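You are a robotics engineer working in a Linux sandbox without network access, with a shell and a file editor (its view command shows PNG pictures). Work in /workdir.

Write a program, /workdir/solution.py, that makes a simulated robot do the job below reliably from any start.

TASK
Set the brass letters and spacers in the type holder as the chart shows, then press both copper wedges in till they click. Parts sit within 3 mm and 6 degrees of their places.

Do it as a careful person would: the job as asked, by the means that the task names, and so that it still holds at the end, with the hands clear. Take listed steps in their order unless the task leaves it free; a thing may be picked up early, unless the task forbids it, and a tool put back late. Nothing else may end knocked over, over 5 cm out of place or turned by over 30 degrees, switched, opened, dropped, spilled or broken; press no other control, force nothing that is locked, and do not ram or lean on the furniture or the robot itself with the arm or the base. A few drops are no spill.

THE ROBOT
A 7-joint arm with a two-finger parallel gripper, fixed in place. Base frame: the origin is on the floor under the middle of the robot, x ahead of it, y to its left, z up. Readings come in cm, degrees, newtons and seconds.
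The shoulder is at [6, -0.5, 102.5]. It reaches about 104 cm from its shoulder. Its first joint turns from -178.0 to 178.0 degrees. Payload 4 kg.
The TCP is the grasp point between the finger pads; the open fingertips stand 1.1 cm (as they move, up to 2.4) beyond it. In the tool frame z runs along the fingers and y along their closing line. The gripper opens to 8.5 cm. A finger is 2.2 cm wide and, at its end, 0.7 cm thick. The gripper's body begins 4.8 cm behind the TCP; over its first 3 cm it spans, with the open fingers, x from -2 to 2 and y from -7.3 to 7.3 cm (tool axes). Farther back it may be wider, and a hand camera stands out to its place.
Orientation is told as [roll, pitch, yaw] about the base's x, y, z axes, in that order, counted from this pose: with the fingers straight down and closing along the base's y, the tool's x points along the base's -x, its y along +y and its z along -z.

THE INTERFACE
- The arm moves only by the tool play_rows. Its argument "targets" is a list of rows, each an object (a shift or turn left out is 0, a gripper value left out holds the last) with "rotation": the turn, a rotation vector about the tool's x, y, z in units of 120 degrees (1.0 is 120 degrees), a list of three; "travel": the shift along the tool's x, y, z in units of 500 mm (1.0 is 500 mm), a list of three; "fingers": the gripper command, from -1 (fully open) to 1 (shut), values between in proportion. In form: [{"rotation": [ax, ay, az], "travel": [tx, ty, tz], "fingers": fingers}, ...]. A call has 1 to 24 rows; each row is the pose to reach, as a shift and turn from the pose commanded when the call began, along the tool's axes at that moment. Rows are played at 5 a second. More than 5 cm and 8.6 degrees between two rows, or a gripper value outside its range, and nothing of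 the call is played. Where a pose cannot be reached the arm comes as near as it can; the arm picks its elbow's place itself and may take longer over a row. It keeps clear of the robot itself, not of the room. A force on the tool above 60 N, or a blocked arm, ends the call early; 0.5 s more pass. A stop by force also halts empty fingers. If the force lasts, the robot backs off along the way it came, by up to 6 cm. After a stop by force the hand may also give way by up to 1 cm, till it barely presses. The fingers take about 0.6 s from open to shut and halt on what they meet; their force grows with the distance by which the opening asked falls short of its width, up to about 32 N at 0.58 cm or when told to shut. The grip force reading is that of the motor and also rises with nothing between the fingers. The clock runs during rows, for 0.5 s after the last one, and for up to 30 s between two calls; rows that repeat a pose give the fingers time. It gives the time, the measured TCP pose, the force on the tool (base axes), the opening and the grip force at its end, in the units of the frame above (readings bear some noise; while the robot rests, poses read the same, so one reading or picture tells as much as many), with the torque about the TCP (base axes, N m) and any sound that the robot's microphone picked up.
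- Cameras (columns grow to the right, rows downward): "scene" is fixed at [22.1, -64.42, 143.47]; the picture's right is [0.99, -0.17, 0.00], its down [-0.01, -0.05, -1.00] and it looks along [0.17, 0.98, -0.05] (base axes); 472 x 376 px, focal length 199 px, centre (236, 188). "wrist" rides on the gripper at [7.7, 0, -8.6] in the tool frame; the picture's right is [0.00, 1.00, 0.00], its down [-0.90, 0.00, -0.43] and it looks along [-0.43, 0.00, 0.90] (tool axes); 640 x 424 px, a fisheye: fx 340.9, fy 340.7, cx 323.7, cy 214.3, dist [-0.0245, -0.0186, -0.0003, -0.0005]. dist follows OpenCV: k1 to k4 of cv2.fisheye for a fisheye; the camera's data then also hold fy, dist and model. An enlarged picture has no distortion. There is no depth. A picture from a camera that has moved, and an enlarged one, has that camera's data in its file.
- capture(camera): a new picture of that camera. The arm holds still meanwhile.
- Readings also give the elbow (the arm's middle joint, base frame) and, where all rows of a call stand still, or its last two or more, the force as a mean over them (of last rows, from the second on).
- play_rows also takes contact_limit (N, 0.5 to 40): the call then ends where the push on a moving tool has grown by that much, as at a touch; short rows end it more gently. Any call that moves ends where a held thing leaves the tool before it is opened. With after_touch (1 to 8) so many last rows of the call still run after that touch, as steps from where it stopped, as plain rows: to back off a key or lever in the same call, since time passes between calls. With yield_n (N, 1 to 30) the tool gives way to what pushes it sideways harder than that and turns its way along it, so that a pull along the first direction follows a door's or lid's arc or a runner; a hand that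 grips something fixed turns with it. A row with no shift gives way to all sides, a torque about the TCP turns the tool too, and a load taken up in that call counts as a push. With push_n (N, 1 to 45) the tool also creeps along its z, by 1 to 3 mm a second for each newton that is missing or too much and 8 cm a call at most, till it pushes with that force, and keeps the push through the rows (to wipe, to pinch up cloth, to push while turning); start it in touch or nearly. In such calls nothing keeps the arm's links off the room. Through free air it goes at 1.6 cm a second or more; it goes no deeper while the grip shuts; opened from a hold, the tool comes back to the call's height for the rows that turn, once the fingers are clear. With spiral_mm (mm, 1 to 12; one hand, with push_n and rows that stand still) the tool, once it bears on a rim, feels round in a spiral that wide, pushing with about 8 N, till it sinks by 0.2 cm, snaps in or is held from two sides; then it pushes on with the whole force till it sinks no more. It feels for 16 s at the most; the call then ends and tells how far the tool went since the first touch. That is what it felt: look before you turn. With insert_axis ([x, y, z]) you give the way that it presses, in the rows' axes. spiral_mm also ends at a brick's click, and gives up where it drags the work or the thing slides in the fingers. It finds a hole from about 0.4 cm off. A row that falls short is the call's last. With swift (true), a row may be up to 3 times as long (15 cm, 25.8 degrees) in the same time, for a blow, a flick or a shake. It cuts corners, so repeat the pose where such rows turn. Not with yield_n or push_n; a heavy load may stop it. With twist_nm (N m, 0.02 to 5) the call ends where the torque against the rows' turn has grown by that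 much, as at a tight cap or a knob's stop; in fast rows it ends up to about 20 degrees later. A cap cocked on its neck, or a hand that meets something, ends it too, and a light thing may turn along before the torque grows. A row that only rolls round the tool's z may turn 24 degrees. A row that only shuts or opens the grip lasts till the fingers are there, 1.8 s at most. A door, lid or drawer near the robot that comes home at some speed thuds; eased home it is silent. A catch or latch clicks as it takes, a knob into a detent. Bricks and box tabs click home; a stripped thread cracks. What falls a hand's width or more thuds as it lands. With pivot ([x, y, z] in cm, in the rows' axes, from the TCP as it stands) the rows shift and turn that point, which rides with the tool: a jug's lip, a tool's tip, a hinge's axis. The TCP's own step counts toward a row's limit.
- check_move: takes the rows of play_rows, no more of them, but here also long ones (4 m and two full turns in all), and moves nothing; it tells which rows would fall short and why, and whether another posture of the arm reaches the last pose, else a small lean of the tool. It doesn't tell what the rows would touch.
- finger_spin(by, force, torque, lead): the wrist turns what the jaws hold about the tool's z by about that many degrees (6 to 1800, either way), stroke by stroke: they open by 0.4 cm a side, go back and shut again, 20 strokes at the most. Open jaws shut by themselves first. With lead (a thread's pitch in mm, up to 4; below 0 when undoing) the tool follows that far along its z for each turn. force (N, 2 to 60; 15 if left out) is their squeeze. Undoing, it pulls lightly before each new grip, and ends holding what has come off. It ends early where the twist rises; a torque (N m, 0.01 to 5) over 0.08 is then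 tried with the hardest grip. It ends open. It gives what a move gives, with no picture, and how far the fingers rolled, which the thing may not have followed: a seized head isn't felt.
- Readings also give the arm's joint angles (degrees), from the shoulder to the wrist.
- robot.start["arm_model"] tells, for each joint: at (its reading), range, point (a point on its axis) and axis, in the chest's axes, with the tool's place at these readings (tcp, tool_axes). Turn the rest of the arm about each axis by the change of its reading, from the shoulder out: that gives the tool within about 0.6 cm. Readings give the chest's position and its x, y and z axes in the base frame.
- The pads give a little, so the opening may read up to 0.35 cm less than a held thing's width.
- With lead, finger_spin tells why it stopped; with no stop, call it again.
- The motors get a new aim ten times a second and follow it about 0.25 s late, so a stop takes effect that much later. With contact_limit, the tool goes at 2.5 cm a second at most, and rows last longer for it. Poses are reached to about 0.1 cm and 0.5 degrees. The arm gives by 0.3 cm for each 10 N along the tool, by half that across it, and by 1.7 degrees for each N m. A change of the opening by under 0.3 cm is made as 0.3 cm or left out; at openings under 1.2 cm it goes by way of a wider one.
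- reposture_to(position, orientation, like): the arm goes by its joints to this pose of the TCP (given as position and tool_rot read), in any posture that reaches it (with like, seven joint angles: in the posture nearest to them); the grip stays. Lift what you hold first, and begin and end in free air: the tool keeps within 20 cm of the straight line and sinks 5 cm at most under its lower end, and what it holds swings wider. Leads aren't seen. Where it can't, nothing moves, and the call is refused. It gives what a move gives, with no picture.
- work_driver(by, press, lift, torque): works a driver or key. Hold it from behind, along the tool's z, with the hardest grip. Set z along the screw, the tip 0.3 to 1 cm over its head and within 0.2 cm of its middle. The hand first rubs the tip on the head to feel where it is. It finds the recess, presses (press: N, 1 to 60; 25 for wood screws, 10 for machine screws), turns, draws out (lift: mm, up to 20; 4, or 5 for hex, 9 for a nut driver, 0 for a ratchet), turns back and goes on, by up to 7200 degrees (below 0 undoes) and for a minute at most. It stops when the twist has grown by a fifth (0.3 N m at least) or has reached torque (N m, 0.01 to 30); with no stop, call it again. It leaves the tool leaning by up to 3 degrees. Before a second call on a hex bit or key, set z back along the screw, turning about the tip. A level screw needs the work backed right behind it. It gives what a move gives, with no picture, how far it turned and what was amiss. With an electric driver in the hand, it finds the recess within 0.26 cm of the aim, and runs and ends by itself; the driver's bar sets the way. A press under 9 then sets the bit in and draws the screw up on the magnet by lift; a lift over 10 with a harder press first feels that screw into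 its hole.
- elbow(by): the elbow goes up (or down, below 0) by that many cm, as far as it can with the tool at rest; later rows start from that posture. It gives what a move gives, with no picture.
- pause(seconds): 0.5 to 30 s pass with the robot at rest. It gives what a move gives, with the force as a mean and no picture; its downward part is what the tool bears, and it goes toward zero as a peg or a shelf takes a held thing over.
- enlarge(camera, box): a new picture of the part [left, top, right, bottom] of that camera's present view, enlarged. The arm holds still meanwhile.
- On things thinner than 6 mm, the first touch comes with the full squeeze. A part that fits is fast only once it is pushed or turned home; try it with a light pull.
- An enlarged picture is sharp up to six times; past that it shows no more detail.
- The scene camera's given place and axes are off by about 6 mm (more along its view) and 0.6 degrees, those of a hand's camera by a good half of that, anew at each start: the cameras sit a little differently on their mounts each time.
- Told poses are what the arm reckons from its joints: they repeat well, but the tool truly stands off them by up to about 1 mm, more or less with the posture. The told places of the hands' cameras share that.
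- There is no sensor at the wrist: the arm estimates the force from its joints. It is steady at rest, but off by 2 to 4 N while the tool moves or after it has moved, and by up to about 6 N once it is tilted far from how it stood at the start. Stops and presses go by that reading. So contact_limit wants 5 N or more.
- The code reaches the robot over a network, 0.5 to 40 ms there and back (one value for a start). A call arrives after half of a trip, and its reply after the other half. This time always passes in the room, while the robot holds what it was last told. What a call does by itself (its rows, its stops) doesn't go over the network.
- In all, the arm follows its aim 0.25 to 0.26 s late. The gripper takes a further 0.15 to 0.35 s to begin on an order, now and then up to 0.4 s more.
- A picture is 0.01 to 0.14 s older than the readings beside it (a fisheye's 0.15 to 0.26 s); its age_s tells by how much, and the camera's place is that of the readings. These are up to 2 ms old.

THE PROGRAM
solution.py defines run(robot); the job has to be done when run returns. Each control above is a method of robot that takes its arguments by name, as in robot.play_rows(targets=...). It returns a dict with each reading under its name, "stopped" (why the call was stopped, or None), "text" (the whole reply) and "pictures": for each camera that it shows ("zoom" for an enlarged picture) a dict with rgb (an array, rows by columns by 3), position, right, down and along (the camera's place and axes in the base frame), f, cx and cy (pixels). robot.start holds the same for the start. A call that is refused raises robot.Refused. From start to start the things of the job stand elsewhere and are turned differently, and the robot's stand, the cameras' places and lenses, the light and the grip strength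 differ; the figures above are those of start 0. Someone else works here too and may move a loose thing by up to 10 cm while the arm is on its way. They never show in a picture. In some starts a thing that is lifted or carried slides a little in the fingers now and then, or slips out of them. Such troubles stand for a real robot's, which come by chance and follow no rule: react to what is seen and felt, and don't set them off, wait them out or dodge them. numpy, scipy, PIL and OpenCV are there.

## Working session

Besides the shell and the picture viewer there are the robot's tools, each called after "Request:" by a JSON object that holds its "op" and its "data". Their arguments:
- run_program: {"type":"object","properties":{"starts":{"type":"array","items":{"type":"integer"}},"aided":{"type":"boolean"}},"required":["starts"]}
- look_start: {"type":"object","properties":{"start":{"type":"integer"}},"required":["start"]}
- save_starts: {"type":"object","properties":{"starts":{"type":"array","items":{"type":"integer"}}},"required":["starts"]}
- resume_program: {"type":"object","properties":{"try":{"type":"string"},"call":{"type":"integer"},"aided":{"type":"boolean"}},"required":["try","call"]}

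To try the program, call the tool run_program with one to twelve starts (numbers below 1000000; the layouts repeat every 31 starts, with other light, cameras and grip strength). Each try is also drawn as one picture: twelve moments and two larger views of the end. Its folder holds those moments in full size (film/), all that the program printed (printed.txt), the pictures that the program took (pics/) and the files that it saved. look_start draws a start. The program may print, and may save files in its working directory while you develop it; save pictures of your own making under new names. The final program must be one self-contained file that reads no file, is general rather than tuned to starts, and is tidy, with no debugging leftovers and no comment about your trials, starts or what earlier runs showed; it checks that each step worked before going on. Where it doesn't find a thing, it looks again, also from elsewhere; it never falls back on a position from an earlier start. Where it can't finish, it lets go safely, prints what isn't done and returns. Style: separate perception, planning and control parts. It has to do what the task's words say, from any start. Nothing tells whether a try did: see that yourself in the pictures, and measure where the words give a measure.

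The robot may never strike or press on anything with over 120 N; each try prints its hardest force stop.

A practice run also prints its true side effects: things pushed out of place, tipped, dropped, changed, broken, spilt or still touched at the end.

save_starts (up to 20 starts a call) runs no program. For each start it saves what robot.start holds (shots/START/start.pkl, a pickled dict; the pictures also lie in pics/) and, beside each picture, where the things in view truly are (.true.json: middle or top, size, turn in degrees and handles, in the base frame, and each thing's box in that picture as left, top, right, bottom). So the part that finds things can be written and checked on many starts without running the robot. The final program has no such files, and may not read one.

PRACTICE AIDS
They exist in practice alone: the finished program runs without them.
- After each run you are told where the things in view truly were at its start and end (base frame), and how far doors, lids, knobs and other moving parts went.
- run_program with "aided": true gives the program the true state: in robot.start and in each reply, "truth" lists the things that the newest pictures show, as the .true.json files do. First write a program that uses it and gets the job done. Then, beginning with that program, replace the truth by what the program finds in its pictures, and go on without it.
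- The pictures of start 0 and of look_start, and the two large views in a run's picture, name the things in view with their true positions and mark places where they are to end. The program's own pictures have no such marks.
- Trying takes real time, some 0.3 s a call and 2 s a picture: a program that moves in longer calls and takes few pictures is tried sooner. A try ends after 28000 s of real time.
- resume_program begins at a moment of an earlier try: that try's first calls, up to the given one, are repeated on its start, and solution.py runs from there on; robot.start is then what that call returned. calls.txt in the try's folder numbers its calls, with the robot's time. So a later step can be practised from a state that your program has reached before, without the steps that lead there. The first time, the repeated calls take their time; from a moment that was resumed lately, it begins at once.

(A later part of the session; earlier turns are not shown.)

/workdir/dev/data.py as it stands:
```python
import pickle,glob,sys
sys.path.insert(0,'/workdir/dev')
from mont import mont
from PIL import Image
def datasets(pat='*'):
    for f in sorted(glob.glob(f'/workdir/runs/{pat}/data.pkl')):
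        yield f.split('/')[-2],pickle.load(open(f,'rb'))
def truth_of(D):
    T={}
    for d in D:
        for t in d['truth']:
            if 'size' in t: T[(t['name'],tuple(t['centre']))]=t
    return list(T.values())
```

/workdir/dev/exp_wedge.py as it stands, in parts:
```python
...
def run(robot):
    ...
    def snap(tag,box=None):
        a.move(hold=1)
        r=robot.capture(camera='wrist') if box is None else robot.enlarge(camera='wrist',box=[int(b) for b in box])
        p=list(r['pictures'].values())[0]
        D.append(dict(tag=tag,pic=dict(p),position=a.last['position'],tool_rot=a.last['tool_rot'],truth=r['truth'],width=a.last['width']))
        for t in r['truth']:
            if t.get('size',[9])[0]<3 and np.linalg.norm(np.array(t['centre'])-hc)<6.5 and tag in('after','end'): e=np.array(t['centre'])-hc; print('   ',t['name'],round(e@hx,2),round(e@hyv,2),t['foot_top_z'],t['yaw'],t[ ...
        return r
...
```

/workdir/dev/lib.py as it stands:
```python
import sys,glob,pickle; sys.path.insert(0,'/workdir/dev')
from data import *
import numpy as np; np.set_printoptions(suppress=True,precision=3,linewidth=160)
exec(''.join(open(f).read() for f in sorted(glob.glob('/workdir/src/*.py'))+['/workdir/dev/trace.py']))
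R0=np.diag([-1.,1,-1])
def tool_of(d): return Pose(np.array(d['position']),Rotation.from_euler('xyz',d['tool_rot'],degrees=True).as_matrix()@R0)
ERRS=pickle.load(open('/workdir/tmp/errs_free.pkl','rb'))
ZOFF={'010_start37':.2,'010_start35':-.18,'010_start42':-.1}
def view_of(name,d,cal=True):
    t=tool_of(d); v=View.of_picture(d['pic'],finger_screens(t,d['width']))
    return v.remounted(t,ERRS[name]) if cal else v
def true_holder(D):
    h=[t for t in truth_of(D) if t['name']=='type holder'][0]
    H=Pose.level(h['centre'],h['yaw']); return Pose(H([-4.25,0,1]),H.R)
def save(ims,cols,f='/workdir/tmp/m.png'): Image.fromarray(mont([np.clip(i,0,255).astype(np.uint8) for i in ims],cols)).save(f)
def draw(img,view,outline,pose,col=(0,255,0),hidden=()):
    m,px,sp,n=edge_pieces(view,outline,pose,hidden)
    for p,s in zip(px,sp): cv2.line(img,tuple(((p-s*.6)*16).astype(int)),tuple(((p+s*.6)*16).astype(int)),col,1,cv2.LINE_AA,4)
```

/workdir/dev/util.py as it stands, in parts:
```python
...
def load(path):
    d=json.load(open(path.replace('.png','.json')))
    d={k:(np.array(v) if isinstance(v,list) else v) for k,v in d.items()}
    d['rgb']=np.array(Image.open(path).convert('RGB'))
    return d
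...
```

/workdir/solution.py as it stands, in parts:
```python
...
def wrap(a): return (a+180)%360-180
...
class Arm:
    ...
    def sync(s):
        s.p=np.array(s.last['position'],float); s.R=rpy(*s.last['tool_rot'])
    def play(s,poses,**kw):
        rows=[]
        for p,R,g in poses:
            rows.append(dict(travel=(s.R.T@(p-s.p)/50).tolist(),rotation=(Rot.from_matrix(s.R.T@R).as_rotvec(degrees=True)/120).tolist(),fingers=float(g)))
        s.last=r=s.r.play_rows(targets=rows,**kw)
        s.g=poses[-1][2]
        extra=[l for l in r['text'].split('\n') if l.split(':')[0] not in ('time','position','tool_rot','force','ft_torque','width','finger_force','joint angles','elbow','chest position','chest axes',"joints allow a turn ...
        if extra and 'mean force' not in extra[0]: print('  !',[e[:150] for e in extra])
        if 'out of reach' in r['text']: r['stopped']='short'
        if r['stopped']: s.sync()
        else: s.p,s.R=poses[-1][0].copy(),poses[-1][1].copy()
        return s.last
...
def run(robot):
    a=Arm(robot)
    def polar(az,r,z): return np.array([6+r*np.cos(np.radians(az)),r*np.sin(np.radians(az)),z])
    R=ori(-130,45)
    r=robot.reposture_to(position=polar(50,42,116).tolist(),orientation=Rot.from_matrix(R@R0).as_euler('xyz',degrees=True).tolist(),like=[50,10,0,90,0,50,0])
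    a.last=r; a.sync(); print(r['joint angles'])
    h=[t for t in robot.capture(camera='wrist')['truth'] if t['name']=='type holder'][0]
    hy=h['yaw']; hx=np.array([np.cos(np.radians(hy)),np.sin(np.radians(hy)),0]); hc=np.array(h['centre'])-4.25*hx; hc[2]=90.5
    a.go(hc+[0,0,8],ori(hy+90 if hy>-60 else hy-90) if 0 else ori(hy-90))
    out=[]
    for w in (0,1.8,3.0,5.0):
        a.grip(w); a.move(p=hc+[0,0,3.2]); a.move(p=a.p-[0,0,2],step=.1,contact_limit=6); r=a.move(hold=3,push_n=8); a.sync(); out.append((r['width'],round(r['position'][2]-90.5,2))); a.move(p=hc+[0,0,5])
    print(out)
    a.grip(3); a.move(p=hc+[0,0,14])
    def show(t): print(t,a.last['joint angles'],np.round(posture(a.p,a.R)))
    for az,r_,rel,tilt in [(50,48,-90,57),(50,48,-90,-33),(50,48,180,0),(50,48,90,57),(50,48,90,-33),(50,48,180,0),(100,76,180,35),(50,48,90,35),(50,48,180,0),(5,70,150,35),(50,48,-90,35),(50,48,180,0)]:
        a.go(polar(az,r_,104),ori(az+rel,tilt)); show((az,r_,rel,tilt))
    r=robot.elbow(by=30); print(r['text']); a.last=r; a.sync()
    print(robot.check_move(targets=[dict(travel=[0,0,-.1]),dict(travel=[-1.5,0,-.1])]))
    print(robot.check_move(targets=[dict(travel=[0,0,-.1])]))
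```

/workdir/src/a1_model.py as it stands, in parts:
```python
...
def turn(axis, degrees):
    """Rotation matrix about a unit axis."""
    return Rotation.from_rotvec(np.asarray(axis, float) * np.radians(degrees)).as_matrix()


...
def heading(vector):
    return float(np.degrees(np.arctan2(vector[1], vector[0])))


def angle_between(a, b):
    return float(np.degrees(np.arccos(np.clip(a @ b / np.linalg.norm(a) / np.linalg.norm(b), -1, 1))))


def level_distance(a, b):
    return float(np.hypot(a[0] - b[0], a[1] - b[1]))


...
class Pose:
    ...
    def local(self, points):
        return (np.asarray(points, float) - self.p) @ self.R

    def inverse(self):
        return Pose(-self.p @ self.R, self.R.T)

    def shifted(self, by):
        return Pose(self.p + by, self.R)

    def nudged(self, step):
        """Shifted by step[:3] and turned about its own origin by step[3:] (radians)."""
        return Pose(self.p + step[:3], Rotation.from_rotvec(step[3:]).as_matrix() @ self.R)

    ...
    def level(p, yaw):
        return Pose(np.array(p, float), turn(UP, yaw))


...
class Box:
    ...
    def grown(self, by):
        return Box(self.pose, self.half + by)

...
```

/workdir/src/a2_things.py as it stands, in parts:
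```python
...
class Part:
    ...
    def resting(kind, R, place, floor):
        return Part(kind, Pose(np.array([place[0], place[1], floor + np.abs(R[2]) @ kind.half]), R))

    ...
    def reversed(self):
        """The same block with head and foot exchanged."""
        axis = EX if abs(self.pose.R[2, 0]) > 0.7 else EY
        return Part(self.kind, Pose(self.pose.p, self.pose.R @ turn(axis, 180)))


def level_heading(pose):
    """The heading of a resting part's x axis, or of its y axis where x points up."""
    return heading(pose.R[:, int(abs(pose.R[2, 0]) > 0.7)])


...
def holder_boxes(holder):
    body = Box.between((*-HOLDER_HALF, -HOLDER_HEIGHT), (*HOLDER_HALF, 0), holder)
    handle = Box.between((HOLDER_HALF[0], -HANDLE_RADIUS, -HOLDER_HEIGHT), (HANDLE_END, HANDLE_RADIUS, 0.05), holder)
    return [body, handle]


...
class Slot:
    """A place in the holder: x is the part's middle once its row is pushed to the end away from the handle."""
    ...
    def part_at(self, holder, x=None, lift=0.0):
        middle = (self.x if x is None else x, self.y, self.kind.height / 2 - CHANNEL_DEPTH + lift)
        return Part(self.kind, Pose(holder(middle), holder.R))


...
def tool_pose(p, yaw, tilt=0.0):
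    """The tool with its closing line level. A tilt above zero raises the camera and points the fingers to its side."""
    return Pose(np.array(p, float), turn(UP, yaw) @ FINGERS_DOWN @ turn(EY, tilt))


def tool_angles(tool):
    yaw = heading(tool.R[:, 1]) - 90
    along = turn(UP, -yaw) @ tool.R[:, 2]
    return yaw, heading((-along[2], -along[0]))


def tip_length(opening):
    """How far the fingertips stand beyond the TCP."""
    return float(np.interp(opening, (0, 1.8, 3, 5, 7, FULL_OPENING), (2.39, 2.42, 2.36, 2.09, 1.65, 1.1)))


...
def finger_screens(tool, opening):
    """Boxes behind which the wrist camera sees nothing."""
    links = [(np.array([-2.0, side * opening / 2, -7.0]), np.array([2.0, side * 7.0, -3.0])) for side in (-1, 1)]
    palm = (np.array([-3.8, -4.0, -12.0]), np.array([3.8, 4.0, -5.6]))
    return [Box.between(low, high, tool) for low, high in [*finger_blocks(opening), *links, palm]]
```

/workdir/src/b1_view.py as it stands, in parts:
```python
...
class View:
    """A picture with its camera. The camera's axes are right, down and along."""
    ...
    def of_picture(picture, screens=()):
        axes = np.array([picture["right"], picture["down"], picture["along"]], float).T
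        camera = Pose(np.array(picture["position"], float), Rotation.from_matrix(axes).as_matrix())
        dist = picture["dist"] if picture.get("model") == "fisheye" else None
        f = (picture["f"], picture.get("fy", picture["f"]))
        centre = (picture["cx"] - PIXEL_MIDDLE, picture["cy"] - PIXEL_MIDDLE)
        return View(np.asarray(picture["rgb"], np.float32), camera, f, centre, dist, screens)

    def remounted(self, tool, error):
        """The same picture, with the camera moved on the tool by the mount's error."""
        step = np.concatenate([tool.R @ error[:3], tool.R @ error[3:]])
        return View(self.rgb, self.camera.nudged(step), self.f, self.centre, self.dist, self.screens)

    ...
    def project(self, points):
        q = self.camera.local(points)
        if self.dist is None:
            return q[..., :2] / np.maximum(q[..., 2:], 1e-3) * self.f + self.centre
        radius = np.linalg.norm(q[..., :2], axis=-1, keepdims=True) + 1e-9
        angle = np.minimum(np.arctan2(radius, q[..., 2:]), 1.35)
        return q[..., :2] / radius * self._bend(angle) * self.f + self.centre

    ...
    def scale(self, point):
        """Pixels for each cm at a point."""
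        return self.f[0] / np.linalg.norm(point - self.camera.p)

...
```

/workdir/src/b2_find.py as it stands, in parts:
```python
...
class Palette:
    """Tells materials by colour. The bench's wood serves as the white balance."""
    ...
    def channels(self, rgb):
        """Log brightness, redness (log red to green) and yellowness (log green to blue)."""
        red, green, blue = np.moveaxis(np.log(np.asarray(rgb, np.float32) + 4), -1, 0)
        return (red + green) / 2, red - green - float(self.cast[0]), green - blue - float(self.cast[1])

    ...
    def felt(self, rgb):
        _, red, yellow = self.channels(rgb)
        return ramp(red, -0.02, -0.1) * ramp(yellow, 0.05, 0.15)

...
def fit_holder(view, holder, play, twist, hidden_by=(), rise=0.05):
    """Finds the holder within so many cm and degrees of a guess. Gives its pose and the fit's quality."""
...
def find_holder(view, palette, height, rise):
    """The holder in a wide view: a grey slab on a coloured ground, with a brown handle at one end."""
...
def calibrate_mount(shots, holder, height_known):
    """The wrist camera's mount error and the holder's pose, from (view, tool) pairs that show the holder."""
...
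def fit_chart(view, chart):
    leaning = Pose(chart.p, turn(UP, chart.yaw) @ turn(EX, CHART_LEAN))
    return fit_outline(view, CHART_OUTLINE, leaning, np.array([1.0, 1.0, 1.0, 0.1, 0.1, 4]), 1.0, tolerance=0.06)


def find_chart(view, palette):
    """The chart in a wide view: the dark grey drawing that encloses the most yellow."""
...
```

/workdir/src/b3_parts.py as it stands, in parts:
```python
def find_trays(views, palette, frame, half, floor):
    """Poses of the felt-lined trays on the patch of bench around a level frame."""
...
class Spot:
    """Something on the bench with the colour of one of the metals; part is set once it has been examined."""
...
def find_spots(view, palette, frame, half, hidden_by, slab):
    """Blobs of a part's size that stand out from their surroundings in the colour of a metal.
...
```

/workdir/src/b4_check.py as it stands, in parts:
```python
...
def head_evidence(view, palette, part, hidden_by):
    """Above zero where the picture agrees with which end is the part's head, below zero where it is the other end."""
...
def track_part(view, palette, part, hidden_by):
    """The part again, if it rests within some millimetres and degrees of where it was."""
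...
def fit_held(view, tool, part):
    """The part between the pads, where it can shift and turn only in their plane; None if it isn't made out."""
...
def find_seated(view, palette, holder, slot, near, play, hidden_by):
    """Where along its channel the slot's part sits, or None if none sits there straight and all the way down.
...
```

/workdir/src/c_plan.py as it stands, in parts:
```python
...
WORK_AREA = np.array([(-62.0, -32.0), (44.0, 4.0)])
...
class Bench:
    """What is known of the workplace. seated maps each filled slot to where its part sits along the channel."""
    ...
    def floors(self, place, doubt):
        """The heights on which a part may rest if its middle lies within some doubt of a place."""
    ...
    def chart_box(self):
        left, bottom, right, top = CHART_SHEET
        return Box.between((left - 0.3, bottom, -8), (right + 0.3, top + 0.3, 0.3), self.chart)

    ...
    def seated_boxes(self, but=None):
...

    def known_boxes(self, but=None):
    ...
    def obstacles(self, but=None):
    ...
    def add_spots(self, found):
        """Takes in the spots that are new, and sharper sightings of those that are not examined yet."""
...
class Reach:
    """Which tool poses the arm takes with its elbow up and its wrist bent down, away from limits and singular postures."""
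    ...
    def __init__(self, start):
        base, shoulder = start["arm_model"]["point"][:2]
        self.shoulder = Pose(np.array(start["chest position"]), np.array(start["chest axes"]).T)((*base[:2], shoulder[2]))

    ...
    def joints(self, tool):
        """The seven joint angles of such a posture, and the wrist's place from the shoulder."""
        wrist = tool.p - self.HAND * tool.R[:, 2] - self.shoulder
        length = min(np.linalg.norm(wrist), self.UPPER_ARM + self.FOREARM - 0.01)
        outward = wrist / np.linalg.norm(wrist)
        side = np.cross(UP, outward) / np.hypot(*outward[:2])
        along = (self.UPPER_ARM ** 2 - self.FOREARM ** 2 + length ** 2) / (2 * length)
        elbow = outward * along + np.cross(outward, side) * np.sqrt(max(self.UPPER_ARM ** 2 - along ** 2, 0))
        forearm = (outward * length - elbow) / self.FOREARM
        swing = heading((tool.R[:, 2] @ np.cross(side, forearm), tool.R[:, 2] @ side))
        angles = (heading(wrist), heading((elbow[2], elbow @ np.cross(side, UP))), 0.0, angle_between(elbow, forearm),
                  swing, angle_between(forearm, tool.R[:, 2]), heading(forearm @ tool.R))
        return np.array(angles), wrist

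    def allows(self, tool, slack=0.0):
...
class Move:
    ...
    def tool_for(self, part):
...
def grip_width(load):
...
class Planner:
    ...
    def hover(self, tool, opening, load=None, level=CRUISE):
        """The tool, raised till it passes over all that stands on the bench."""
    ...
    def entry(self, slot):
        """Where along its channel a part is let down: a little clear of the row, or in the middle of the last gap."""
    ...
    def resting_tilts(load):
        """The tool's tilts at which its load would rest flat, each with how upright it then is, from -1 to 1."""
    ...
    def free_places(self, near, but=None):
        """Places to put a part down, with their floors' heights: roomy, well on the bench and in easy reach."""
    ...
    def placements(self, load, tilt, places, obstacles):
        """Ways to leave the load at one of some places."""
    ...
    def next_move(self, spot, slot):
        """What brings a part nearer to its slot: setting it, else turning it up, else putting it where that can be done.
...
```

```bash
cd /workdir && sed -i 's/swing = heading((tool.R\[:, 2\] @ np.cross(side, forearm), tool.R\[:, 2\] @ side))/swing = heading((tool.R[:, 2] @ np.cross(side, forearm), -tool.R[:, 2] @ side))/' src/c_plan.py && cat > src/d_control.py <<'E'


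# ======================================================================================
# Control
# ======================================================================================


class Setback(Exception):
    """A step didn't work out; the job can recover and try again."""


class Dropped(Setback):
    """The held part has left the fingers."""


class Arm:
    """The arm and its gripper. load is the held part in the tool's frame."""
    MOST_ROWS, ROW_SHIFT, ROW_TURN = 24, 4.2, 7.8

    def __init__(self, robot):
        self.robot, self.opening, self.load, self.clicks = robot, FULL_OPENING, None, 0
        self.note(robot.start)

    def note(self, reply):
        R = Rotation.from_euler("xyz", reply["tool_rot"], degrees=True).as_matrix() @ FINGERS_DOWN
        self.tool, self.width = Pose(np.array(reply["position"], float), R), reply["width"]
        self.joints = np.array(reply["joint angles"], float)
        self.clicks += any(line.startswith("heard") and ("snap" in line or "click" in line) for line in reply["text"].split("\n"))
        for line in reply["text"].split("\n"):
            if line.startswith(("heard", "out of", "stopped")) and "as much as was asked" not in line:
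                TRACE("   >", reply["time"], line[:150])

    def play(self, poses, **limits):
        """Goes through the poses, a row for each. Tells whether it got to the end."""
        for first in range(0, len(poses), self.MOST_ROWS):
            rows = []
            for pose in poses[first:first + self.MOST_ROWS]:
                step = self.tool.inverse() @ pose
                rows.append({"travel": (step.p / 50).tolist(), "fingers": 1 - 2 * self.opening / FULL_OPENING,
                             "rotation": (Rotation.from_matrix(step.R).as_rotvec(degrees=True) / 120).tolist()})
            reply = self.robot.play_rows(targets=rows, **limits)
            self.note(reply)
            if self.load and self.width < 0.9:
                self.load = None
                raise Dropped("a part slipped out of the fingers")
            if reply["stopped"] or "out of reach" in reply["text"]:
                return False
        return True

    def follow(self, poses, step=ROW_SHIFT, rest=0, **limits):
        """Goes straight from pose to pose in rows no longer than step, and rests for some rows at the end."""
        rows = []
        for start, end in zip([self.tool, *poses], poses):
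            shift, spin = end.p - start.p, Rotation.from_matrix(end.R @ start.R.T).as_rotvec()
            count = int(np.ceil(max(np.linalg.norm(shift) / step, np.degrees(np.linalg.norm(spin)) / self.ROW_TURN, 1)))
            rows += [start.nudged(np.concatenate([shift, spin]) * (k + 1) / count) for k in range(count)]
        return self.play(rows + rows[-1:] * rest, **limits)

    def feel(self, goal, step, force=8):
        """Goes toward a pose, but stops at a touch. Gives the distance that is left."""
        self.follow([goal], step, contact_limit=force)
        return float(np.linalg.norm(goal.p - self.tool.p))

    def settle(self, goal, within=0.03):
        """Takes up what the arm lacks of a pose near by."""
        for _ in range(4):
            if np.linalg.norm(goal.p - self.tool.p) < within and np.abs(goal.R - self.tool.R).max() < 0.007:
                return
            self.follow([goal], 1.0, rest=1)

    def rise(self, by):
        self.follow([self.tool.shifted(UP * by)], 1.2)

    def open_to(self, opening):
        self.opening, self.load = opening, None
        for _ in range(3):
            self.play([self.tool] * 4)
            if abs(self.width - opening) < 0.45:
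                return

    def grip(self, load):
        """Shuts the fingers. Tells whether they have closed on something as wide as the load."""
        self.opening = 0.0
        self.play([self.tool] * 5)
        self.load = load if self.width > 0.9 else None
        return abs(self.width - grip_width(load)) < 0.3

    @property
    def gap(self):
        """How far the pads stand apart, or soon will."""
        return round(grip_width(self.load), 1) if self.load else self.opening

    def push(self, force):
        self.play([self.tool] * 6, push_n=force)

    def reposture(self, goal, like):
        angles = Rotation.from_matrix(goal.R @ FINGERS_DOWN).as_euler("xyz", degrees=True)
        self.note(self.robot.reposture_to(position=goal.p.tolist(), orientation=angles.tolist(), like=like.tolist()))


class WristCamera:
    """Takes pictures and gives them as views, with the error of the camera's mount taken out."""
    SHARPEST = 6

    def __init__(self, robot, arm):
        self.robot, self.arm, self.error = robot, arm, np.zeros(6)
        self.lens = View.of_picture(robot.start["pictures"]["wrist"])
        self.mount = arm.tool.inverse() @ self.lens.camera

    def view_of(self, picture):
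        screens = finger_screens(self.arm.tool, self.arm.width - 0.1)
        KEEP(picture, self.arm, self.error)
        return View.of_picture(picture, screens).remounted(self.arm.tool, self.error)

    def wide(self):
        return self.view_of(self.robot.capture(camera="wrist")["pictures"]["wrist"])

    def close_up(self, point, half):
        """An enlarged picture of what lies within so many cm of a point."""
        lens = View(self.lens.rgb, self.arm.tool @ self.mount, self.lens.f, self.lens.centre, self.lens.dist)
        size = np.array(lens.rgb.shape[1::-1])
        reach = int(np.clip(half * lens.scale(point), size[0] / self.SHARPEST / 2, size[1] / 2))
        middle = np.clip(np.round(lens.project(point)).astype(int), reach, size - reach)
        box = [*(middle - reach).tolist(), *(middle + reach).tolist()]
        return self.view_of(self.robot.enlarge(camera="wrist", box=box)["pictures"]["zoom"])


class Pilot:
    """Takes the arm through free air on planned paths."""

    def __init__(self, arm, planner):
        self.arm, self.planner = arm, planner

    def clear(self):
        """Raises the hand over all that stands on the bench."""
        height = self.planner.hover(self.arm.tool, self.arm.gap, self.arm.load).p[2] - self.arm.tool.p[2]
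        if height > 0.3:
            self.arm.rise(height)

    def travel(self, goal):
        """Goes to a pose in free air. Tells whether there was a way."""
        arm = self.arm
        self.clear()
        path = self.planner.path(arm.tool, arm.joints[6], goal, max(arm.gap, round(arm.width, 1)), arm.load)
        if path is None:
            TRACE("no path", arm.tool.p, np.round(tool_angles(arm.tool)), goal.p, np.round(tool_angles(goal)))
            return False
        if not arm.follow(path, rest=1):
            raise Setback("the arm was stopped on its way")
        return True

    def go(self, goal):
        if not self.travel(goal):
            raise Setback("there is no clear way for the arm")

    def look_at(self, target, distance, yaws, tilts):
        """Brings the camera to see a point from so far, at the first of some yaws and tilts that can be reached."""
        viewpoints = self.planner.viewpoints(target, distance, yaws, tilts, self.arm.gap, self.arm.load)
        return any(self.travel(tool) for tool in itertools.islice(viewpoints, 3))

    def restore_posture(self):
        """Brings the joints back to the planner's kind of posture, if they have strayed from it."""
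        arm, reach = self.arm, self.planner.reach
        strayed = np.abs(arm.joints - reach.joints(arm.tool)[0])
        if strayed[2] < 50 and strayed[4:].max() < 70 and reach.allows(arm.tool, 1.0):
            return
        TRACE("reposture", arm.joints, reach.joints(arm.tool)[0])
        arm.rise(max(0.0, self.planner.bench.floor + 16 - arm.tool.p[2]))
        home = lookout(reach, reach.facing(self.planner.bench.holder.p) + 180, 0)
        arm.reposture(home, reach.joints(home)[0])
E
cat > src/e_job.py <<'E'


# ======================================================================================
# The job
# ======================================================================================


def lookout(reach, azimuth, tilt=45):
    """A high pose near the robot from which the wrist camera looks out in one direction."""
    return tool_pose(reach.shoulder + turn(UP, azimuth) @ (42, 0, 13.5), azimuth - 180, tilt)


def find_workplace(robot, arm, camera, reach):
    """Looks round for the chart and the holder. Gives the bench as known so far and its colours."""
    for azimuth in (50, 35, 65, 10, 90, -20, 120, -50, -80):
        tool = lookout(reach, azimuth)
        try:
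            arm.reposture(tool, reach.joints(tool)[0])
        except robot.Refused:
            continue
        view = camera.wide()
        palette = Palette(view)
        chart = find_chart(view, palette)
        holder = chart and find_holder(view, palette, chart(EY * CHART_SHEET[1])[2] + HOLDER_HEIGHT, 2.0)
        if holder:
            return Bench(holder, chart), palette
    raise Setback("the holder and its chart were not found")


class Scout:
    """Moves the camera about and keeps the knowledge of the bench up to date."""
    NEAR, FAR = 20.0, 38.0

    def __init__(self, pilot, camera, palette):
        self.pilot, self.camera, self.palette = pilot, camera, palette
        self.arm, self.bench, self.reach = pilot.arm, pilot.planner.bench, pilot.planner.reach

    def yaws(self, place, first=0):
        """Yaws for looking at a place, beginning so far from the arm's easiest one."""
        return [self.reach.facing(place) + first + offset for offset in (0, 25, -25, 50, -50, 80, -80)]

    def free_view(self):
        if not self.arm.load:
            self.pilot.clear()
            self.arm.opening = FULL_OPENING

    def calibrate(self):
        """Finds the camera's mount error from views all round the holder. Gives those views, as the camera tells them."""
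        bench, shots = self.bench, []
        self.camera.error = np.zeros(6)
        facing = self.reach.facing(bench.holder.p)
        for offset, tilts in ((0, (45, 35, 25)), (130, (0,)), (65, (0,)), (0, (0,)), (-65, (0,)), (-130, (0,))):
            if self.pilot.look_at(bench.holder.p, 23, [facing + offset + extra for extra in (0, 15, -15)], tilts):
                shots.append((self.camera.close_up(bench.holder.p, 11), self.arm.tool))
        self.adopt_calibration(shots, False)
        return shots

    def adopt_calibration(self, shots, height_known):
        result = calibrate_mount(shots, self.bench.holder, height_known)
        if result is None:
            raise Setback("the camera could not be calibrated on the holder")
        self.camera.error, self.bench.holder = result
        TRACE("cal", self.camera.error[:3], np.degrees(self.camera.error[3:]), self.bench.holder.p, round(self.bench.holder.yaw, 1))

    def locate_holder(self):
        """Looks for the holder afresh."""
        self.free_view()
        for first in (0, 40, -40):
            last = self.bench.holder.p
            if self.pilot.look_at(last, self.FAR, self.yaws(last, first), (30, 38, 20)):
                if holder := find_holder(self.camera.wide(), self.palette, last[2], 0.01):
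                    self.bench.holder = Pose.level((*holder.p[:2], last[2]), holder.yaw)
                    return
        raise Setback("the holder was not found")

    def refit_holder(self, view, hidden_by):
        """Corrects the holder's pose from a close view. Tells whether it is still about where it was."""
        holder, quality = fit_holder(view, self.bench.holder, 0.6, 3, hidden_by, rise=0.0)
        TRACE("holder", round(quality, 2), self.bench.holder.local(holder.p), round(holder.yaw - self.bench.holder.yaw, 1))
        if quality > 0.5:
            self.bench.holder = holder
        return quality > 0.5

    def read_chart(self):
        """The rows that the chart asks for."""
        bench = self.bench
        self.free_view()
        for distance, first in ((36, 0), (31, 20), (31, -20), (42, 0), (27, 0)):
            yaws = [bench.chart.yaw - 90 + first + offset for offset in (0, 12, -12)]
            if not self.pilot.look_at(bench.chart.p, distance, yaws, (50, 44, 38, 30)):
                continue
            chart = find_chart(self.camera.wide(), self.palette) or bench.chart
            view = self.camera.close_up(chart.p, 15)
            chart, quality = fit_chart(view, fit_chart(view, chart)[0])
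            if quality > 0.5 and (rows := read_chart(view, chart, self.palette)):
                bench.chart = chart
                return rows
        raise Setback("the chart could not be read")

    def spots_in(self, view, place, half):
        bench = self.bench
        hidden_by = [bench.chart_box(), holder_boxes(bench.holder)[1].grown(0.4), *(box.grown(0.5) for box in bench.known_boxes())]
        frame = Pose.level((*place[:2], bench.floor + 1.4), bench.chart.yaw)
        return find_spots(view, self.palette, frame, half, hidden_by, holder_boxes(bench.holder)[0])

    def survey(self, shift=(0, 0)):
        """Looks over the whole work area for trays and parts."""
        bench, views = self.bench, []
        self.free_view()
        for across in (30, 15, 0, -15, -30, -45):
            target = bench.frame((across + shift[0], shift[1] - 14, 0))
            if self.pilot.look_at(target, self.FAR, self.yaws(target)[:3], (38, 30, 45, 22)):
                views.append(self.camera.wide())
                bench.add_spots(self.spots_in(views[-1], target, (24, 22)))
        if views:
            middle = Pose.level(bench.frame((*WORK_AREA.mean(axis=0), 0)), bench.chart.yaw)
            bench.trays = find_trays(views, self.palette, middle, np.ptp(WORK_AREA, axis=0) / 2, bench.floor) or bench.trays

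    def look_around(self, place, first=0):
        """Looks for parts that have come to lie near a place."""
        self.free_view()
        target = np.array([*place[:2], self.bench.floor])
        if self.pilot.look_at(target, 30, self.yaws(target, first), (30, 38, 15, 45)):
            self.bench.add_spots(self.spots_in(self.camera.wide(), target, (17, 17)))

    def examine(self, spot):
        """Finds out from near by what a spot is and how it rests. A spot that is gone is forgotten."""
        bench = self.bench
        spot.part, spot.leaning = None, False
        self.free_view()
        for first in (0, 70, -70)[spot.looks % 3:][:2]:
            spot.looks += 1
            if not self.pilot.look_at(spot.place, self.NEAR, self.yaws(spot.place, first), (0, 48, 12, 38)):
                continue
            seen = self.spots_in(self.camera.wide(), spot.place, (10, 10))
            same = min(seen, key=lambda other: level_distance(other.place, spot.place), default=None)
            if same is None or level_distance(same.place, spot.place) > 2.4:
                TRACE("gone", spot.metal, bench.frame.local(spot.place), round(spot.strength, 2))
                bench.spots.remove(spot)
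                return
            spot.place, spot.metal = same.place, same.metal
            bench.add_spots([other for other in seen if other.strength > 0.35])
            if self.identify(spot):
                return

    def identify(self, spot):
        bench, eye = self.bench, self.arm.tool(CAMERA_PLACE)
        view = self.camera.close_up(spot.place, 3.3)
        hidden_by = bench.known_boxes(spot)
        fits = []
        for method, leaning, handicap in ((identify_part, False, 0.0), (identify_leaning_part, True, 0.08)):
            for floor in bench.floors(spot.place, 1.2):
                place = spot.place + (eye - spot.place) * (floor - bench.floor) / (eye[2] - spot.place[2])
                screens = hidden_by + [holder_boxes(bench.holder)[0].grown(-0.05)] * (floor < bench.holder.p[2] - 0.5)
                screens = [box for box in screens if box.distance(place) > 0]
                part, quality = method(view, self.palette, place, spot.metal, floor, screens)
                if part and floor in bench.floors(part.pose.p, 0.4 + leaning) and all(box.distance(part.pose.p) > 0.3 for box in hidden_by):
                    fits.append((quality - handicap, part, leaning))
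            quality, part, leaning = max(fits, key=lambda entry: entry[0], default=(0.0, None, False))
            if quality > 0.74:
                break
        TRACE("exam", spot.metal, round(spot.strength, 2), bench.frame.local(spot.place), part and (part.kind.name, part.pose.p, round(part.pose.R[2, 2], 1), round(level_heading(part.pose))), round(quality, 2), leaning)
        if quality < (0.66 if spot.looks < 2 else 0.55):
            return False
        spot.part, spot.leaning, spot.place = part, leaning, np.array([*part.pose.p[:2], spot.place[2]])
        if not leaning and not (part.upright and part.kind.strokes):
            self.tell_head_from_foot(spot, view)
        return True

    def tell_head_from_foot(self, spot, view):
        part, hidden_by = spot.part, self.bench.known_boxes(spot)
        evidence = head_evidence(view, self.palette, part, hidden_by)
        along = heading(part.pose.R[:, 2 if part.lying else 0])
        facing = self.reach.facing(part.pose.p)
        TRACE("  head", round(evidence, 2))
        for yaw in sorted(along + np.array([0, 90, 180, 270]), key=lambda yaw: abs(wrap(yaw - facing)) + 90 * ((yaw - along) % 180 > 1))[:3]:
            if abs(evidence) > (0.2 if part.lying else 0.05):
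                break
            if self.pilot.look_at(part.pose.p, self.NEAR - 2, [yaw], (-12, 0, 60, 50)):
                evidence += head_evidence(self.camera.close_up(part.pose.p, 2.5), self.palette, part, hidden_by)
                TRACE("  head", round(evidence, 2))
        spot.part = part if evidence > 0 else part.reversed()

    def examine_new(self, least, near=None, within=np.inf):
        """Examines all spots of some strength that have not been looked at, the nearest first."""
        for _ in range(40):
            waiting = [spot for spot in self.bench.spots if not spot.looks and spot.strength > least
                       and (near is None or level_distance(spot.place, near) < within)]
            if not waiting:
                return
            self.examine(min(waiting, key=lambda spot: level_distance(spot.place, self.arm.tool.p)))

    def check_holder(self):
        """Looks whether each part that was set sits in its channel; those that don't count as loose again."""
        bench = self.bench
        self.free_view()
        unseen = list(bench.seated)
        for attempt, lean in enumerate((0, 12, -12)):
            facing = self.reach.facing(bench.holder.p)
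            across = min((bench.holder.yaw + 90, bench.holder.yaw - 90), key=lambda yaw: abs(wrap(yaw - facing)))
            if not self.pilot.look_at(bench.holder.p, self.NEAR, [across + lean], (0, 50) if attempt < 2 else (50, -8, 0)):
                continue
            view = self.camera.close_up(bench.holder.p, 8.2)
            if not self.refit_holder(view, bench.known_boxes()):
                self.locate_holder()
                continue
            for slot in list(unseen):
                hidden_by = [box.grown(-0.1) for box in bench.seated_boxes(slot)]
                x = find_seated(view, self.palette, bench.holder, slot, bench.seated[slot], 0.65, hidden_by)
                if x is not None:
                    bench.seated[slot] = x
                    unseen.remove(slot)
            TRACE("seat", " | ".join(SEAT[-7:])); SEAT.clear()
            if not unseen:
                return
        for slot in list(bench.seated):
            if any(slot.y == other.y and slot.x >= other.x for other in unseen):
                place = slot.part_at(bench.holder, bench.seated.pop(slot)).pose.p
                bench.spots.append(Spot(np.array([*place[:2], bench.floor + 1.4]), slot.kind.metal, 1.0))
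        raise Setback("a part doesn't sit in its channel")


class Handler:
    """What the hand does with the parts. Each step checks its outcome and raises a Setback if that is amiss."""
    RELEASE = 3.0

    def __init__(self, scout):
        self.scout, self.pilot, self.arm, self.camera = scout, scout.pilot, scout.arm, scout.camera
        self.planner, self.bench = scout.pilot.planner, scout.bench

    def fingertips_at(self, point, yaws):
        """Brings the shut fingers over a point of the holder. Gives the tool's pose with their tips on that point."""
        tools = [tool_pose(point + UP * tip_length(0), yaw) for yaw in yaws]
        tool = min(tools, key=lambda tool: abs(self.planner.reach.joints(tool)[0][6]))
        self.pilot.clear()
        self.arm.opening = 0.0
        self.pilot.go(self.planner.hover(tool, 0.0))
        self.arm.settle(self.planner.hover(tool, 0.0), 0.08)
        return tool

    def feel_holder_height(self):
        """Corrects the holder's height by a light touch between its channels. Tells whether it was felt."""
        holder = self.bench.holder
        tool = self.fingertips_at(holder.p, (holder.yaw, holder.yaw + 180))
        self.arm.feel(tool.shifted(UP * 0.6), 0.4)
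        self.arm.feel(tool.shifted(UP * -0.6), 0.1, 6)
        self.arm.push(8)
        offset = self.arm.tool.p[2] - tool.p[2]
        TRACE("touch", round(offset, 2))
        self.pilot.clear()
        if abs(offset) < 0.4:
            self.bench.holder = holder.shifted(UP * offset)
        return abs(offset) < 0.4

    def pick(self, spot, move, trusting):
        """Takes a part up after a last look at it. When trusting, it doesn't matter if that look is unclear."""
        arm = self.arm
        self.pilot.clear()
        arm.opening = move.opening
        self.pilot.go(self.planner.hover(move.tool, move.opening))
        view = self.camera.close_up(spot.part.pose.p, 2.8)
        part = track_part(view, self.scout.palette, spot.part, self.bench.known_boxes(spot)) or (spot.part if trusting else None)
        if part is None or level_distance(part.pose.p, spot.part.pose.p) > 0.5:
            spot.part, spot.looks = None, 0
            raise Setback("a part is no longer where it was")
        tool = part.pose @ spot.part.pose.inverse() @ move.tool
        arm.settle(self.planner.hover(tool, move.opening), 0.12)
        if arm.feel(tool, 0.4) > 0.35:
            spot.part, spot.looks = None, 0
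            raise Setback("the fingers met something on the way down to a part")
        arm.settle(tool, 0.06)
        if not arm.grip(move.load):
            TRACE("width", arm.width)
            arm.open_to(move.opening)
            spot.part, spot.looks = None, 0
            raise Setback("the fingers didn't close on the part")
        self.bench.spots.remove(spot)
        self.pilot.clear()

    def look_at_load(self):
        """Corrects how the part sits in the fingers. Tells whether it was made out."""
        arm = self.arm
        expected = Part(arm.load.kind, arm.tool @ arm.load.pose)
        view = self.camera.close_up(expected.pose.p, 2.8)
        view.screens = view.screens[:2]
        part = fit_held(view, arm.tool, expected)
        if part:
            arm.load = Part(part.kind, arm.tool.inverse() @ part.pose)
        return part is not None

    def put_down(self, goal):
        """Leaves the held part at a goal on the bench. Gives its new spot."""
        arm = self.arm
        tool = goal.pose @ arm.load.pose.inverse()
        self.pilot.go(self.planner.hover(tool, arm.gap, arm.load))
        if arm.feel(tool.shifted(UP * 0.5), 0.35) > 0.6:
            raise Setback("something is in the way where a part was to be put down")
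        left = arm.feel(tool.shifted(UP * -0.25), 0.08, 6)
        TRACE("down", round(left, 2))
        return self.let_go()

    def let_go(self):
        arm = self.arm
        spot = Spot(np.array([*arm.tool(arm.load.pose.p)[:2], self.bench.floor + 1.4]), arm.load.kind.metal, 1.0)
        arm.open_to(round(arm.gap + 1.1, 1))
        self.pilot.clear()
        self.bench.spots.append(spot)
        return spot

    def put_aside(self):
        """Gets rid of the held part at a free place, as upright as it can be put."""
        arm, planner = self.arm, self.planner
        self.pilot.clear()
        self.look_at_load()
        for place in planner.free_places(arm.tool.p):
            for tilt, _ in sorted(planner.resting_tilts(arm.load), key=lambda entry: -entry[1]):
                if goal := next(planner.placements(arm.load, tilt, [place], self.bench.obstacles()), None):
                    try:
                        return self.put_down(goal)
                    except Dropped:
                        raise
                    except Setback:
                        self.pilot.clear()
                        self.pilot.restore_posture()
                        break
        arm.feel(Pose(np.array([*arm.tool.p[:2], self.bench.floor]), arm.tool.R), 0.2)
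        return self.let_go()

    def over_slot(self, slot, x, lift, aside=0.0):
        """The tool's pose that holds the load so far over its seat."""
        pose = slot.part_at(self.bench.holder, x, lift).pose
        return pose.shifted(pose.R[:, 1] * aside) @ self.arm.load.pose.inverse()

    def line_up(self, slot, x):
        """Brings the held part over its channel, and measures the holder and the grip from there."""
        arm, planned = self.arm, self.arm.load
        for _ in range(2):
            self.pilot.go(self.over_slot(slot, x, self.planner.ENTRY_LIFT))
            held = Part(arm.load.kind, arm.tool @ arm.load.pose)
            view = self.camera.close_up(self.bench.holder((x, slot.y / 2, 0)), 7.5)
            if self.scout.refit_holder(view, [held.box.grown(0.2), *self.bench.known_boxes()]):
                break
            self.scout.locate_holder()
        else:
            raise Setback("the holder was not made out from above")
        self.look_at_load()
        slid = planned.pose.local(arm.load.pose.p)
        if angle_between(planned.pose.R[:, 2], arm.load.pose.R[:, 2]) > 10 or not (-0.55 < slid[2] < 0.45 and abs(slid[0]) < 0.5):
            raise Setback("a part has slid too far in the fingers")

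    def set_in(self, slot):
        """Lets the held part down into its channel and slides it against the row."""
        arm, x = self.arm, self.planner.entry(slot)
        self.line_up(slot, x)
        arm.settle(self.over_slot(slot, x, self.planner.ENTRY_LIFT), 0.06)
        tries = [(0, 0), (0, 0.1), (0, -0.1), (0, 0.2), (0, -0.2)]
        if slot.kind is WEDGE:
            tries[1:1] = [(0.15, 0), (-0.15, 0)]
        for ahead, aside in tries:
            ready = self.over_slot(slot, x + ahead, CHANNEL_DEPTH + 0.35, aside)
            if arm.feel(ready, 0.25) > 0.3:
                arm.follow([self.over_slot(slot, x, self.planner.ENTRY_LIFT)], 0.6)
                continue
            arm.settle(ready)
            left = arm.feel(self.over_slot(slot, x + ahead, 0.06, aside), 0.1)
            TRACE("in", slot.kind.name, ahead, aside, "left", round(left, 2))
            if left < 0.55:
                break
            arm.rise(0.4)
        else:
            raise Setback("a part doesn't go into its channel")
        if slot.kind is not WEDGE:
            if left > 0.15:
                arm.rise(0.15)
            along = self.bench.holder.R[:, 0]
            left = arm.feel(arm.tool.shifted(along * (slot.x - 0.15 - x)), 0.1)
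            TRACE("slide", round(left, 2))
        self.bench.seated[slot] = float(self.bench.holder.local(arm.tool(arm.load.pose.p))[0])
        arm.open_to(self.RELEASE)
        self.pilot.clear()

    def close_up_row(self, slot):
        """Pushes a row together with the shut fingertips, by the slot's part, which is its last one."""
        holder, face = self.bench.holder, slot.kind.width / 2 + PAD_HALF_WIDTH
        start = self.bench.seated[slot] + face + 0.35
        tool = self.fingertips_at(holder((start, slot.y, 0.25)), (holder.yaw, holder.yaw + 180))
        if self.arm.feel(tool, 0.3) < 0.35:
            self.arm.feel(tool.shifted(holder.R[:, 0] * (slot.x + face - 0.15 - start)), 0.1)
            self.arm.follow([self.arm.tool.shifted(holder.R[:, 0] * 0.4)])
            self.bench.seated[slot] = slot.x
        self.pilot.clear()

    def press(self, slot):
        """Presses a wedge down with the shut fingertips, harder and harder till it clicks. Tells whether it did."""
        arm, holder, clicks = self.arm, self.bench.holder, self.arm.clicks
        head = holder((self.bench.seated[slot] + 0.4, slot.y, WEDGE.height - CHANNEL_DEPTH))
        tool = self.fingertips_at(head, (holder.yaw, holder.yaw + 180))
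        arm.feel(tool.shifted(UP * -0.3), 0.1, 6)
        for force in (14, 22, 30, 38, 45):
            if arm.clicks > clicks:
                break
            arm.push(force)
            TRACE("press", force, arm.clicks, round(arm.tool.p[2] - tool.p[2], 2))
        self.pilot.clear()
        return arm.clicks > clicks


class Job:
    ROUNDS, SETBACKS = 16, 9
    GAP_ALLOWED = 0.18

    def __init__(self, robot):
        self.robot, self.arm, self.reach = robot, Arm(robot), Reach(robot.start)
        self.camera = WristCamera(robot, self.arm)
        self.rows, self.clicked, self.scout = [], set(), None

    def prepare(self):
        """Finds the workplace, calibrates the camera there, reads the chart and takes stock of the parts."""
        self.bench, palette = find_workplace(self.robot, self.arm, self.camera, self.reach)
        self.planner = Planner(self.reach, self.bench)
        self.pilot = Pilot(self.arm, self.planner)
        self.scout = Scout(self.pilot, self.camera, palette)
        self.handler = Handler(self.scout)
        shots = self.scout.calibrate()
        if self.handler.feel_holder_height():
            self.scout.adopt_calibration(shots, True)
        rows = self.scout.read_chart()
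        TRACE("chart", [[slot.kind.name[0] for slot in row] for row in rows])
        self.scout.survey()
        TRACE("trays", [(self.bench.frame.local(tray.p), round(tray.yaw)) for tray in self.bench.trays])
        TRACE("spots", " ".join("%s%.2f(%.0f,%.0f)" % (s.metal[0], s.strength, *self.bench.frame.local(s.place)[:2]) for s in self.bench.spots))
        self.scout.examine_new(0.35)
        self.rows = rows

    def candidates(self, kind, guessing):
        """Spots that hold a part of this kind, the handiest first. A letter that doesn't stand can only be guessed."""
        def fits(spot):
            if spot.part.kind.metal != kind.metal:
                return False
            return guessing if kind.strokes and (spot.leaning or not spot.part.upright) else spot.part.kind is kind

        return sorted((spot for spot in self.bench.spots if spot.part and fits(spot)),
                      key=lambda spot: (round(abs(spot.part.kind.width - kind.width), 1), not spot.part.upright,
                                        self.reach.distance(spot.place)))

    def search(self, stage, near):
        """Looks for lost parts, farther afield with each stage."""
        if stage < 2:
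            self.scout.look_around(near, 60 * stage)
        else:
            self.bench.spots[:] = [spot for spot in self.bench.spots if spot.part]
            self.scout.survey(((0, 0), (7, -7), (-7, 7))[(stage - 2) % 3])
        self.scout.examine_new(0.35)

    def choose(self, slot):
        """A part for a slot and the next move with it. What lies loose on the holder goes first."""
        for stage in range(5):
            for least in (0.35, 0.0):
                self.scout.examine_new(least)
                body = holder_boxes(self.bench.holder)[0]
                wanted = self.candidates(slot.kind, guessing=False) or self.candidates(slot.kind, guessing=True)
                astray = [spot for spot in self.bench.spots if spot.part and body.distance(spot.part.pose.p - UP) < 0.5]
                for spot in sorted(astray, key=lambda spot: -self.bench.holder.local(spot.place)[0]) + wanted:
                    self.scout.examine_new(0.0, spot.place, 6)
                    if move := self.planner.next_move(spot, slot if spot in wanted else None):
                        return spot, move
                    TRACE("no move", spot.part.kind.name, spot.part.pose.p)
            self.search(stage, self.last_place)
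        return None, None

    def recover(self, setback):
        """After a setback: raises the hand, gets rid of what it holds, and notes where a part may have got to."""
        TRACE("SETBACK", setback)
        self.last_place = self.arm.tool.p
        try:
            self.pilot.clear()
            self.pilot.restore_posture()
            if self.arm.load:
                self.handler.put_aside()
            elif isinstance(setback, Dropped):
                self.scout.look_around(self.last_place)
        except (Setback, self.robot.Refused) as again:
            TRACE("SETBACK again", again)
            self.last_place = self.arm.tool.p

    def advance(self, slot, setbacks):
        """Makes one move toward filling a slot. Tells whether there was one to make."""
        if self.arm.load:
            self.handler.put_aside()
        self.pilot.restore_posture()
        before = [other for other in self.bench.seated if other.y == slot.y]
        if slot.kind is WEDGE and self.bench.seated[before[-1]] > before[-1].x + self.GAP_ALLOWED:
            self.handler.close_up_row(before[-1])
            self.scout.check_holder()
        spot, move = self.choose(slot)
        if move is None:
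            return False
        TRACE("move", slot.kind.name, spot.part.pose.p, "open", move.opening, np.round(tool_angles(move.tool)),
              move.goal and (move.goal.pose.p, np.round(tool_angles(move.tool_for(move.goal)))))
        self.last_place = spot.place
        self.handler.pick(spot, move, trusting=setbacks >= 2 and setbacks % 2 == 0)
        if move.goal:
            self.last_place = self.handler.put_down(move.goal).place
        else:
            self.last_place = self.bench.holder.p
            self.handler.set_in(slot)
            self.scout.check_holder()
        return True

    def fill(self, slots):
        """Fills some slots in their order. Tells whether all of them are filled."""
        rounds, setbacks, self.last_place = {}, {}, self.bench.holder.p
        while slot := next((slot for slot in slots if slot not in self.bench.seated), None):
            rounds[slot] = rounds.get(slot, 0) + 1
            if rounds[slot] > self.ROUNDS or setbacks.get(slot, 0) >= self.SETBACKS:
                return False
            try:
                if not self.advance(slot, setbacks.get(slot, 0)):
                    return False
            except (Setback, self.robot.Refused) as setback:
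                setbacks[slot] = setbacks.get(slot, 0) + 1
                self.recover(setback)
        return True

    def lock(self, row):
        """Sets a row's wedge and presses it till it clicks."""
        for _ in range(3):
            clicks = self.arm.clicks
            if row[-1] in self.clicked or not self.fill(row):
                return
            try:
                if self.arm.clicks > clicks or self.handler.press(row[-1]):
                    self.clicked.add(row[-1])
                self.scout.check_holder()
            except (Setback, self.robot.Refused) as setback:
                self.recover(setback)

    def do(self):
        for attempt in range(3):
            try:
                self.prepare()
                break
            except (Setback, self.robot.Refused) as setback:
                print("Preparation failed:", setback)
                self.arm.rise(8)
        if self.rows and all([self.fill(row[:-1]) for row in self.rows]):
            for row in self.rows:
                self.lock(row)

    def finish(self):
        """Lets go of anything held, clears the hand away and tells what is done."""
        try:
            if self.arm.load:
                self.handler.put_aside()
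            if self.scout:
                self.scout.free_view()
                self.arm.rise(max(0.0, self.bench.floor + 14 - self.arm.tool.p[2]))
        except (Setback, self.robot.Refused) as setback:
            print("While clearing the hand away:", setback)
        undone = [] if self.rows else ["nothing is set"]
        for number, row in enumerate(self.rows, 1):
            for slot in row:
                if slot not in self.bench.seated:
                    undone.append(f"{slot.kind.name} of row {number} is not set")
                elif abs(self.bench.seated[slot] - slot.x) > 0.3:
                    undone.append(f"{slot.kind.name} of row {number} is off its place")
            if row[-1] not in self.clicked:
                undone.append(f"the wedge of row {number} has not clicked")
        print("Not done: " + "; ".join(undone) if undone else "Both rows are set and both wedges have clicked.")


def run(robot):
    job = Job(robot)
    try:
        job.do()
    finally:
        job.finish()
E
cat > dev/trace.py <<'E'


import pickle, time
SEAT = []
np.set_printoptions(suppress=True, precision=2, linewidth=170)
LOG, PICS = [], []
T0 = time.time()
def TRACE(*a):
    LOG.append('[%d p%d] ' % (time.time() - T0, len(PICS)) + ' '.join(str(x) for x in a).replace('array(', '').replace('np.float64', ''))
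def KEEP(picture, arm, error):
    PICS.append(dict(pic={k: (cv2.imencode('.png', v)[1] if k == 'rgb' else v) for k, v in picture.items()}, tool=(arm.tool.p, arm.tool.R), width=arm.width, error=error.copy()))
_run = run
def run(robot):
    try:
        _run(robot)
    finally:
        open('log.txt', 'w').write('\n'.join(LOG))
        pickle.dump(PICS, open('pics.pkl', 'wb'))
        print('setbacks', [l[:70] for l in LOG if 'SETBACK' in l][:8], 'real', int(time.time() - T0))
E
cat > dev/build.sh <<'E'
#!/bin/bash
cd /workdir && cat src/*.py dev/trace.py > solution.py && python3 -m pyflakes solution.py 2>/dev/null; python3 -c "import ast;ast.parse(open('/workdir/solution.py').read())" && wc -l solution.py
E
chmod +x dev/build.sh; dev/build.sh; python3 -c "import solution"
```

```text
2118 solution.py
```

```bash
cd /workdir && cat > dev/plan_test.py <<'E'
exec(open('/workdir/dev/lib.py').read())
import time
st=pickle.load(open('shots/0/start.pkl','rb')); reach=Reach(st)
KN={k.name.lower():k for k in LETTERS}
def kind_of(n): return SPACER if n=='spacer' else WEDGE if 'wedge' in n else KN[n.split()[1]]
def bench_of(name,D):
    H=true_holder(D); views=[view_of(name,d) for d in D if d['tag']=='survey']; pal=Palette(views[2])
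    ch=next(c for v in views[2:]+views if (c:=find_chart(v,pal)))
    b=Bench(H,ch); b.trays=find_trays(views,pal,Pose.level(b.frame((-9,-14,0)),ch.yaw),(53,18),b.floor)
    for t in truth_of(D):
        if t['size'][0]<3:
            k=kind_of(t['name']); R=turn(UP,t['yaw'])@(turn(EY,90) if t['tilt']>45 else np.eye(3))
            p=Part.resting(k,R,t['centre'],t['foot_top_z'][0]); b.spots.append(Spot(np.array([*p.pose.p[:2],89.9]),k.metal,1,p,looks=1))
    return b
if __name__=='__main__':
  for name,D in datasets():
    b=bench_of(name,D); pl=Planner(reach,b); out=[]; t0=time.time()
    for s in list(b.spots):
        if s.part.kind.name in 'LO': continue
        slot=Slot(s.part.kind,0,-2.1525); orig=s.part; seq=''
        start=next(pl.viewpoints(b.holder.p,20,[reach.facing(b.holder.p)],(0,50)))
        vp=next(pl.viewpoints(s.place,20,[reach.facing(s.place)+o for o in (0,25,-25,50,-50,80,-80)],(0,48,12,38)),None)
        if vp is None or pl.path(start,reach.joints(start)[0][6],vp,8.5,None) is None: seq+='!view'
        for k in range(4):
            t1=time.time(); m=pl.next_move(s,slot)
            if m is None: seq+='X'; break
            h=pl.hover(m.tool,m.opening)
            if pl.path(start,reach.joints(start)[0][6],h,m.opening,None) is None: seq+='!p1'
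            w=round(grip_width(m.load),1); h=pl.hover(m.tool,w,m.load)
            g=pl.hover(m.tool_for(m.goal),w,m.load) if m.goal else m.tool_for(slot.part_at(b.holder,-3,pl.ENTRY_LIFT))
            b.spots.remove(s); P=pl.path(h,reach.joints(h)[0][6],g,w,m.load); b.spots.append(s)
            if P is None: seq+='!p2'
            if time.time()-t1>3: seq+='(%.0fs)'%(time.time()-t1)
            if not m.goal: seq+='I'; break
            seq+='%s%d'%('f' if m.goal.upright!=s.part.upright else 'm',round(tool_angles(m.tool)[1])); s.part=m.goal; s.place=m.goal.pose.p
        s.part=orig; s.place=orig.pose.p; out.append(orig.kind.name[0]+':'+seq)
    print(name,len(b.trays),' '.join(out),'%.0fs'%(time.time()-t0))
E
python3 dev/plan_test.py
```

```text
009_start33 2 s:I D:m15I N:I A:m25I H:I s:m0I s:I E:I D:m25I A:I M:I s:I w:f-27I w:f-27I 4s
009_start34 2 s:I D:m15I N:I A:m25I H:I s:I s:I E:m0I D:m25I A:m0I M:I s:I w:f-27I w:f-27I 6s
009_start36 2 s:I D:I N:I A:I H:I s:I s:m15I E:m15I D:I A:m49I M:m15I s:I w:f-39I w:m0f-27I 6s
009_start38 2 s:m15I D:I N:I A:I H:I s:I s:I E:I D:I A:m0I M:I s:I w:m0f-27I w:m15f-27I 5s
010_start31 2 s:I D:m15I N:I A:I H:I s:m0m0m0m0 s:I E:m15I D:I A:I M:I s:I w:m15f-27I w:m15f-27I 13s
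010_start32 2 s:I D:m25I N:I A:m25I H:I s:m15I s:I E:I D:I A:I M:I s:I w:m-15f-27I w:m0f-27I 6s
010_start35 2 s:I D:I N:I A:I H:I s:I E:m15I D:I A:I M:I s:m0I w:f-27I s:I w:f-27I 5s
010_start37 2 s:I D:I N:I A:m15I H:I s:I s:I E:I D:I A:I M:m25I s:I w:f49I w:m0f-27I 5s
010_start39 2 s:m-15I D:I N:I A:m0I H:I s:I s:I E:m-15I D:m15I A:I M:I s:I w:m0f49I w:f-27I 5s
010_start40 2 s:I D:I N:m15I A:m0I H:I s:I s:I E:I D:I A:I M:I s:I w:f-27I w:f-27I 5s
010_start41 2 s:I D:I N:I A:m-15I H:I s:I s:I E:m25I D:I A:m33I M:m-39I s:m-15I w:f-27I w:f-27I 6s
010_start42 2 s:I D:m-27I N:I A:I H:I s:I s:I E:m-39I D:I A:I M:m25I s:I w:m15f-39I w:f-27I 4s
```

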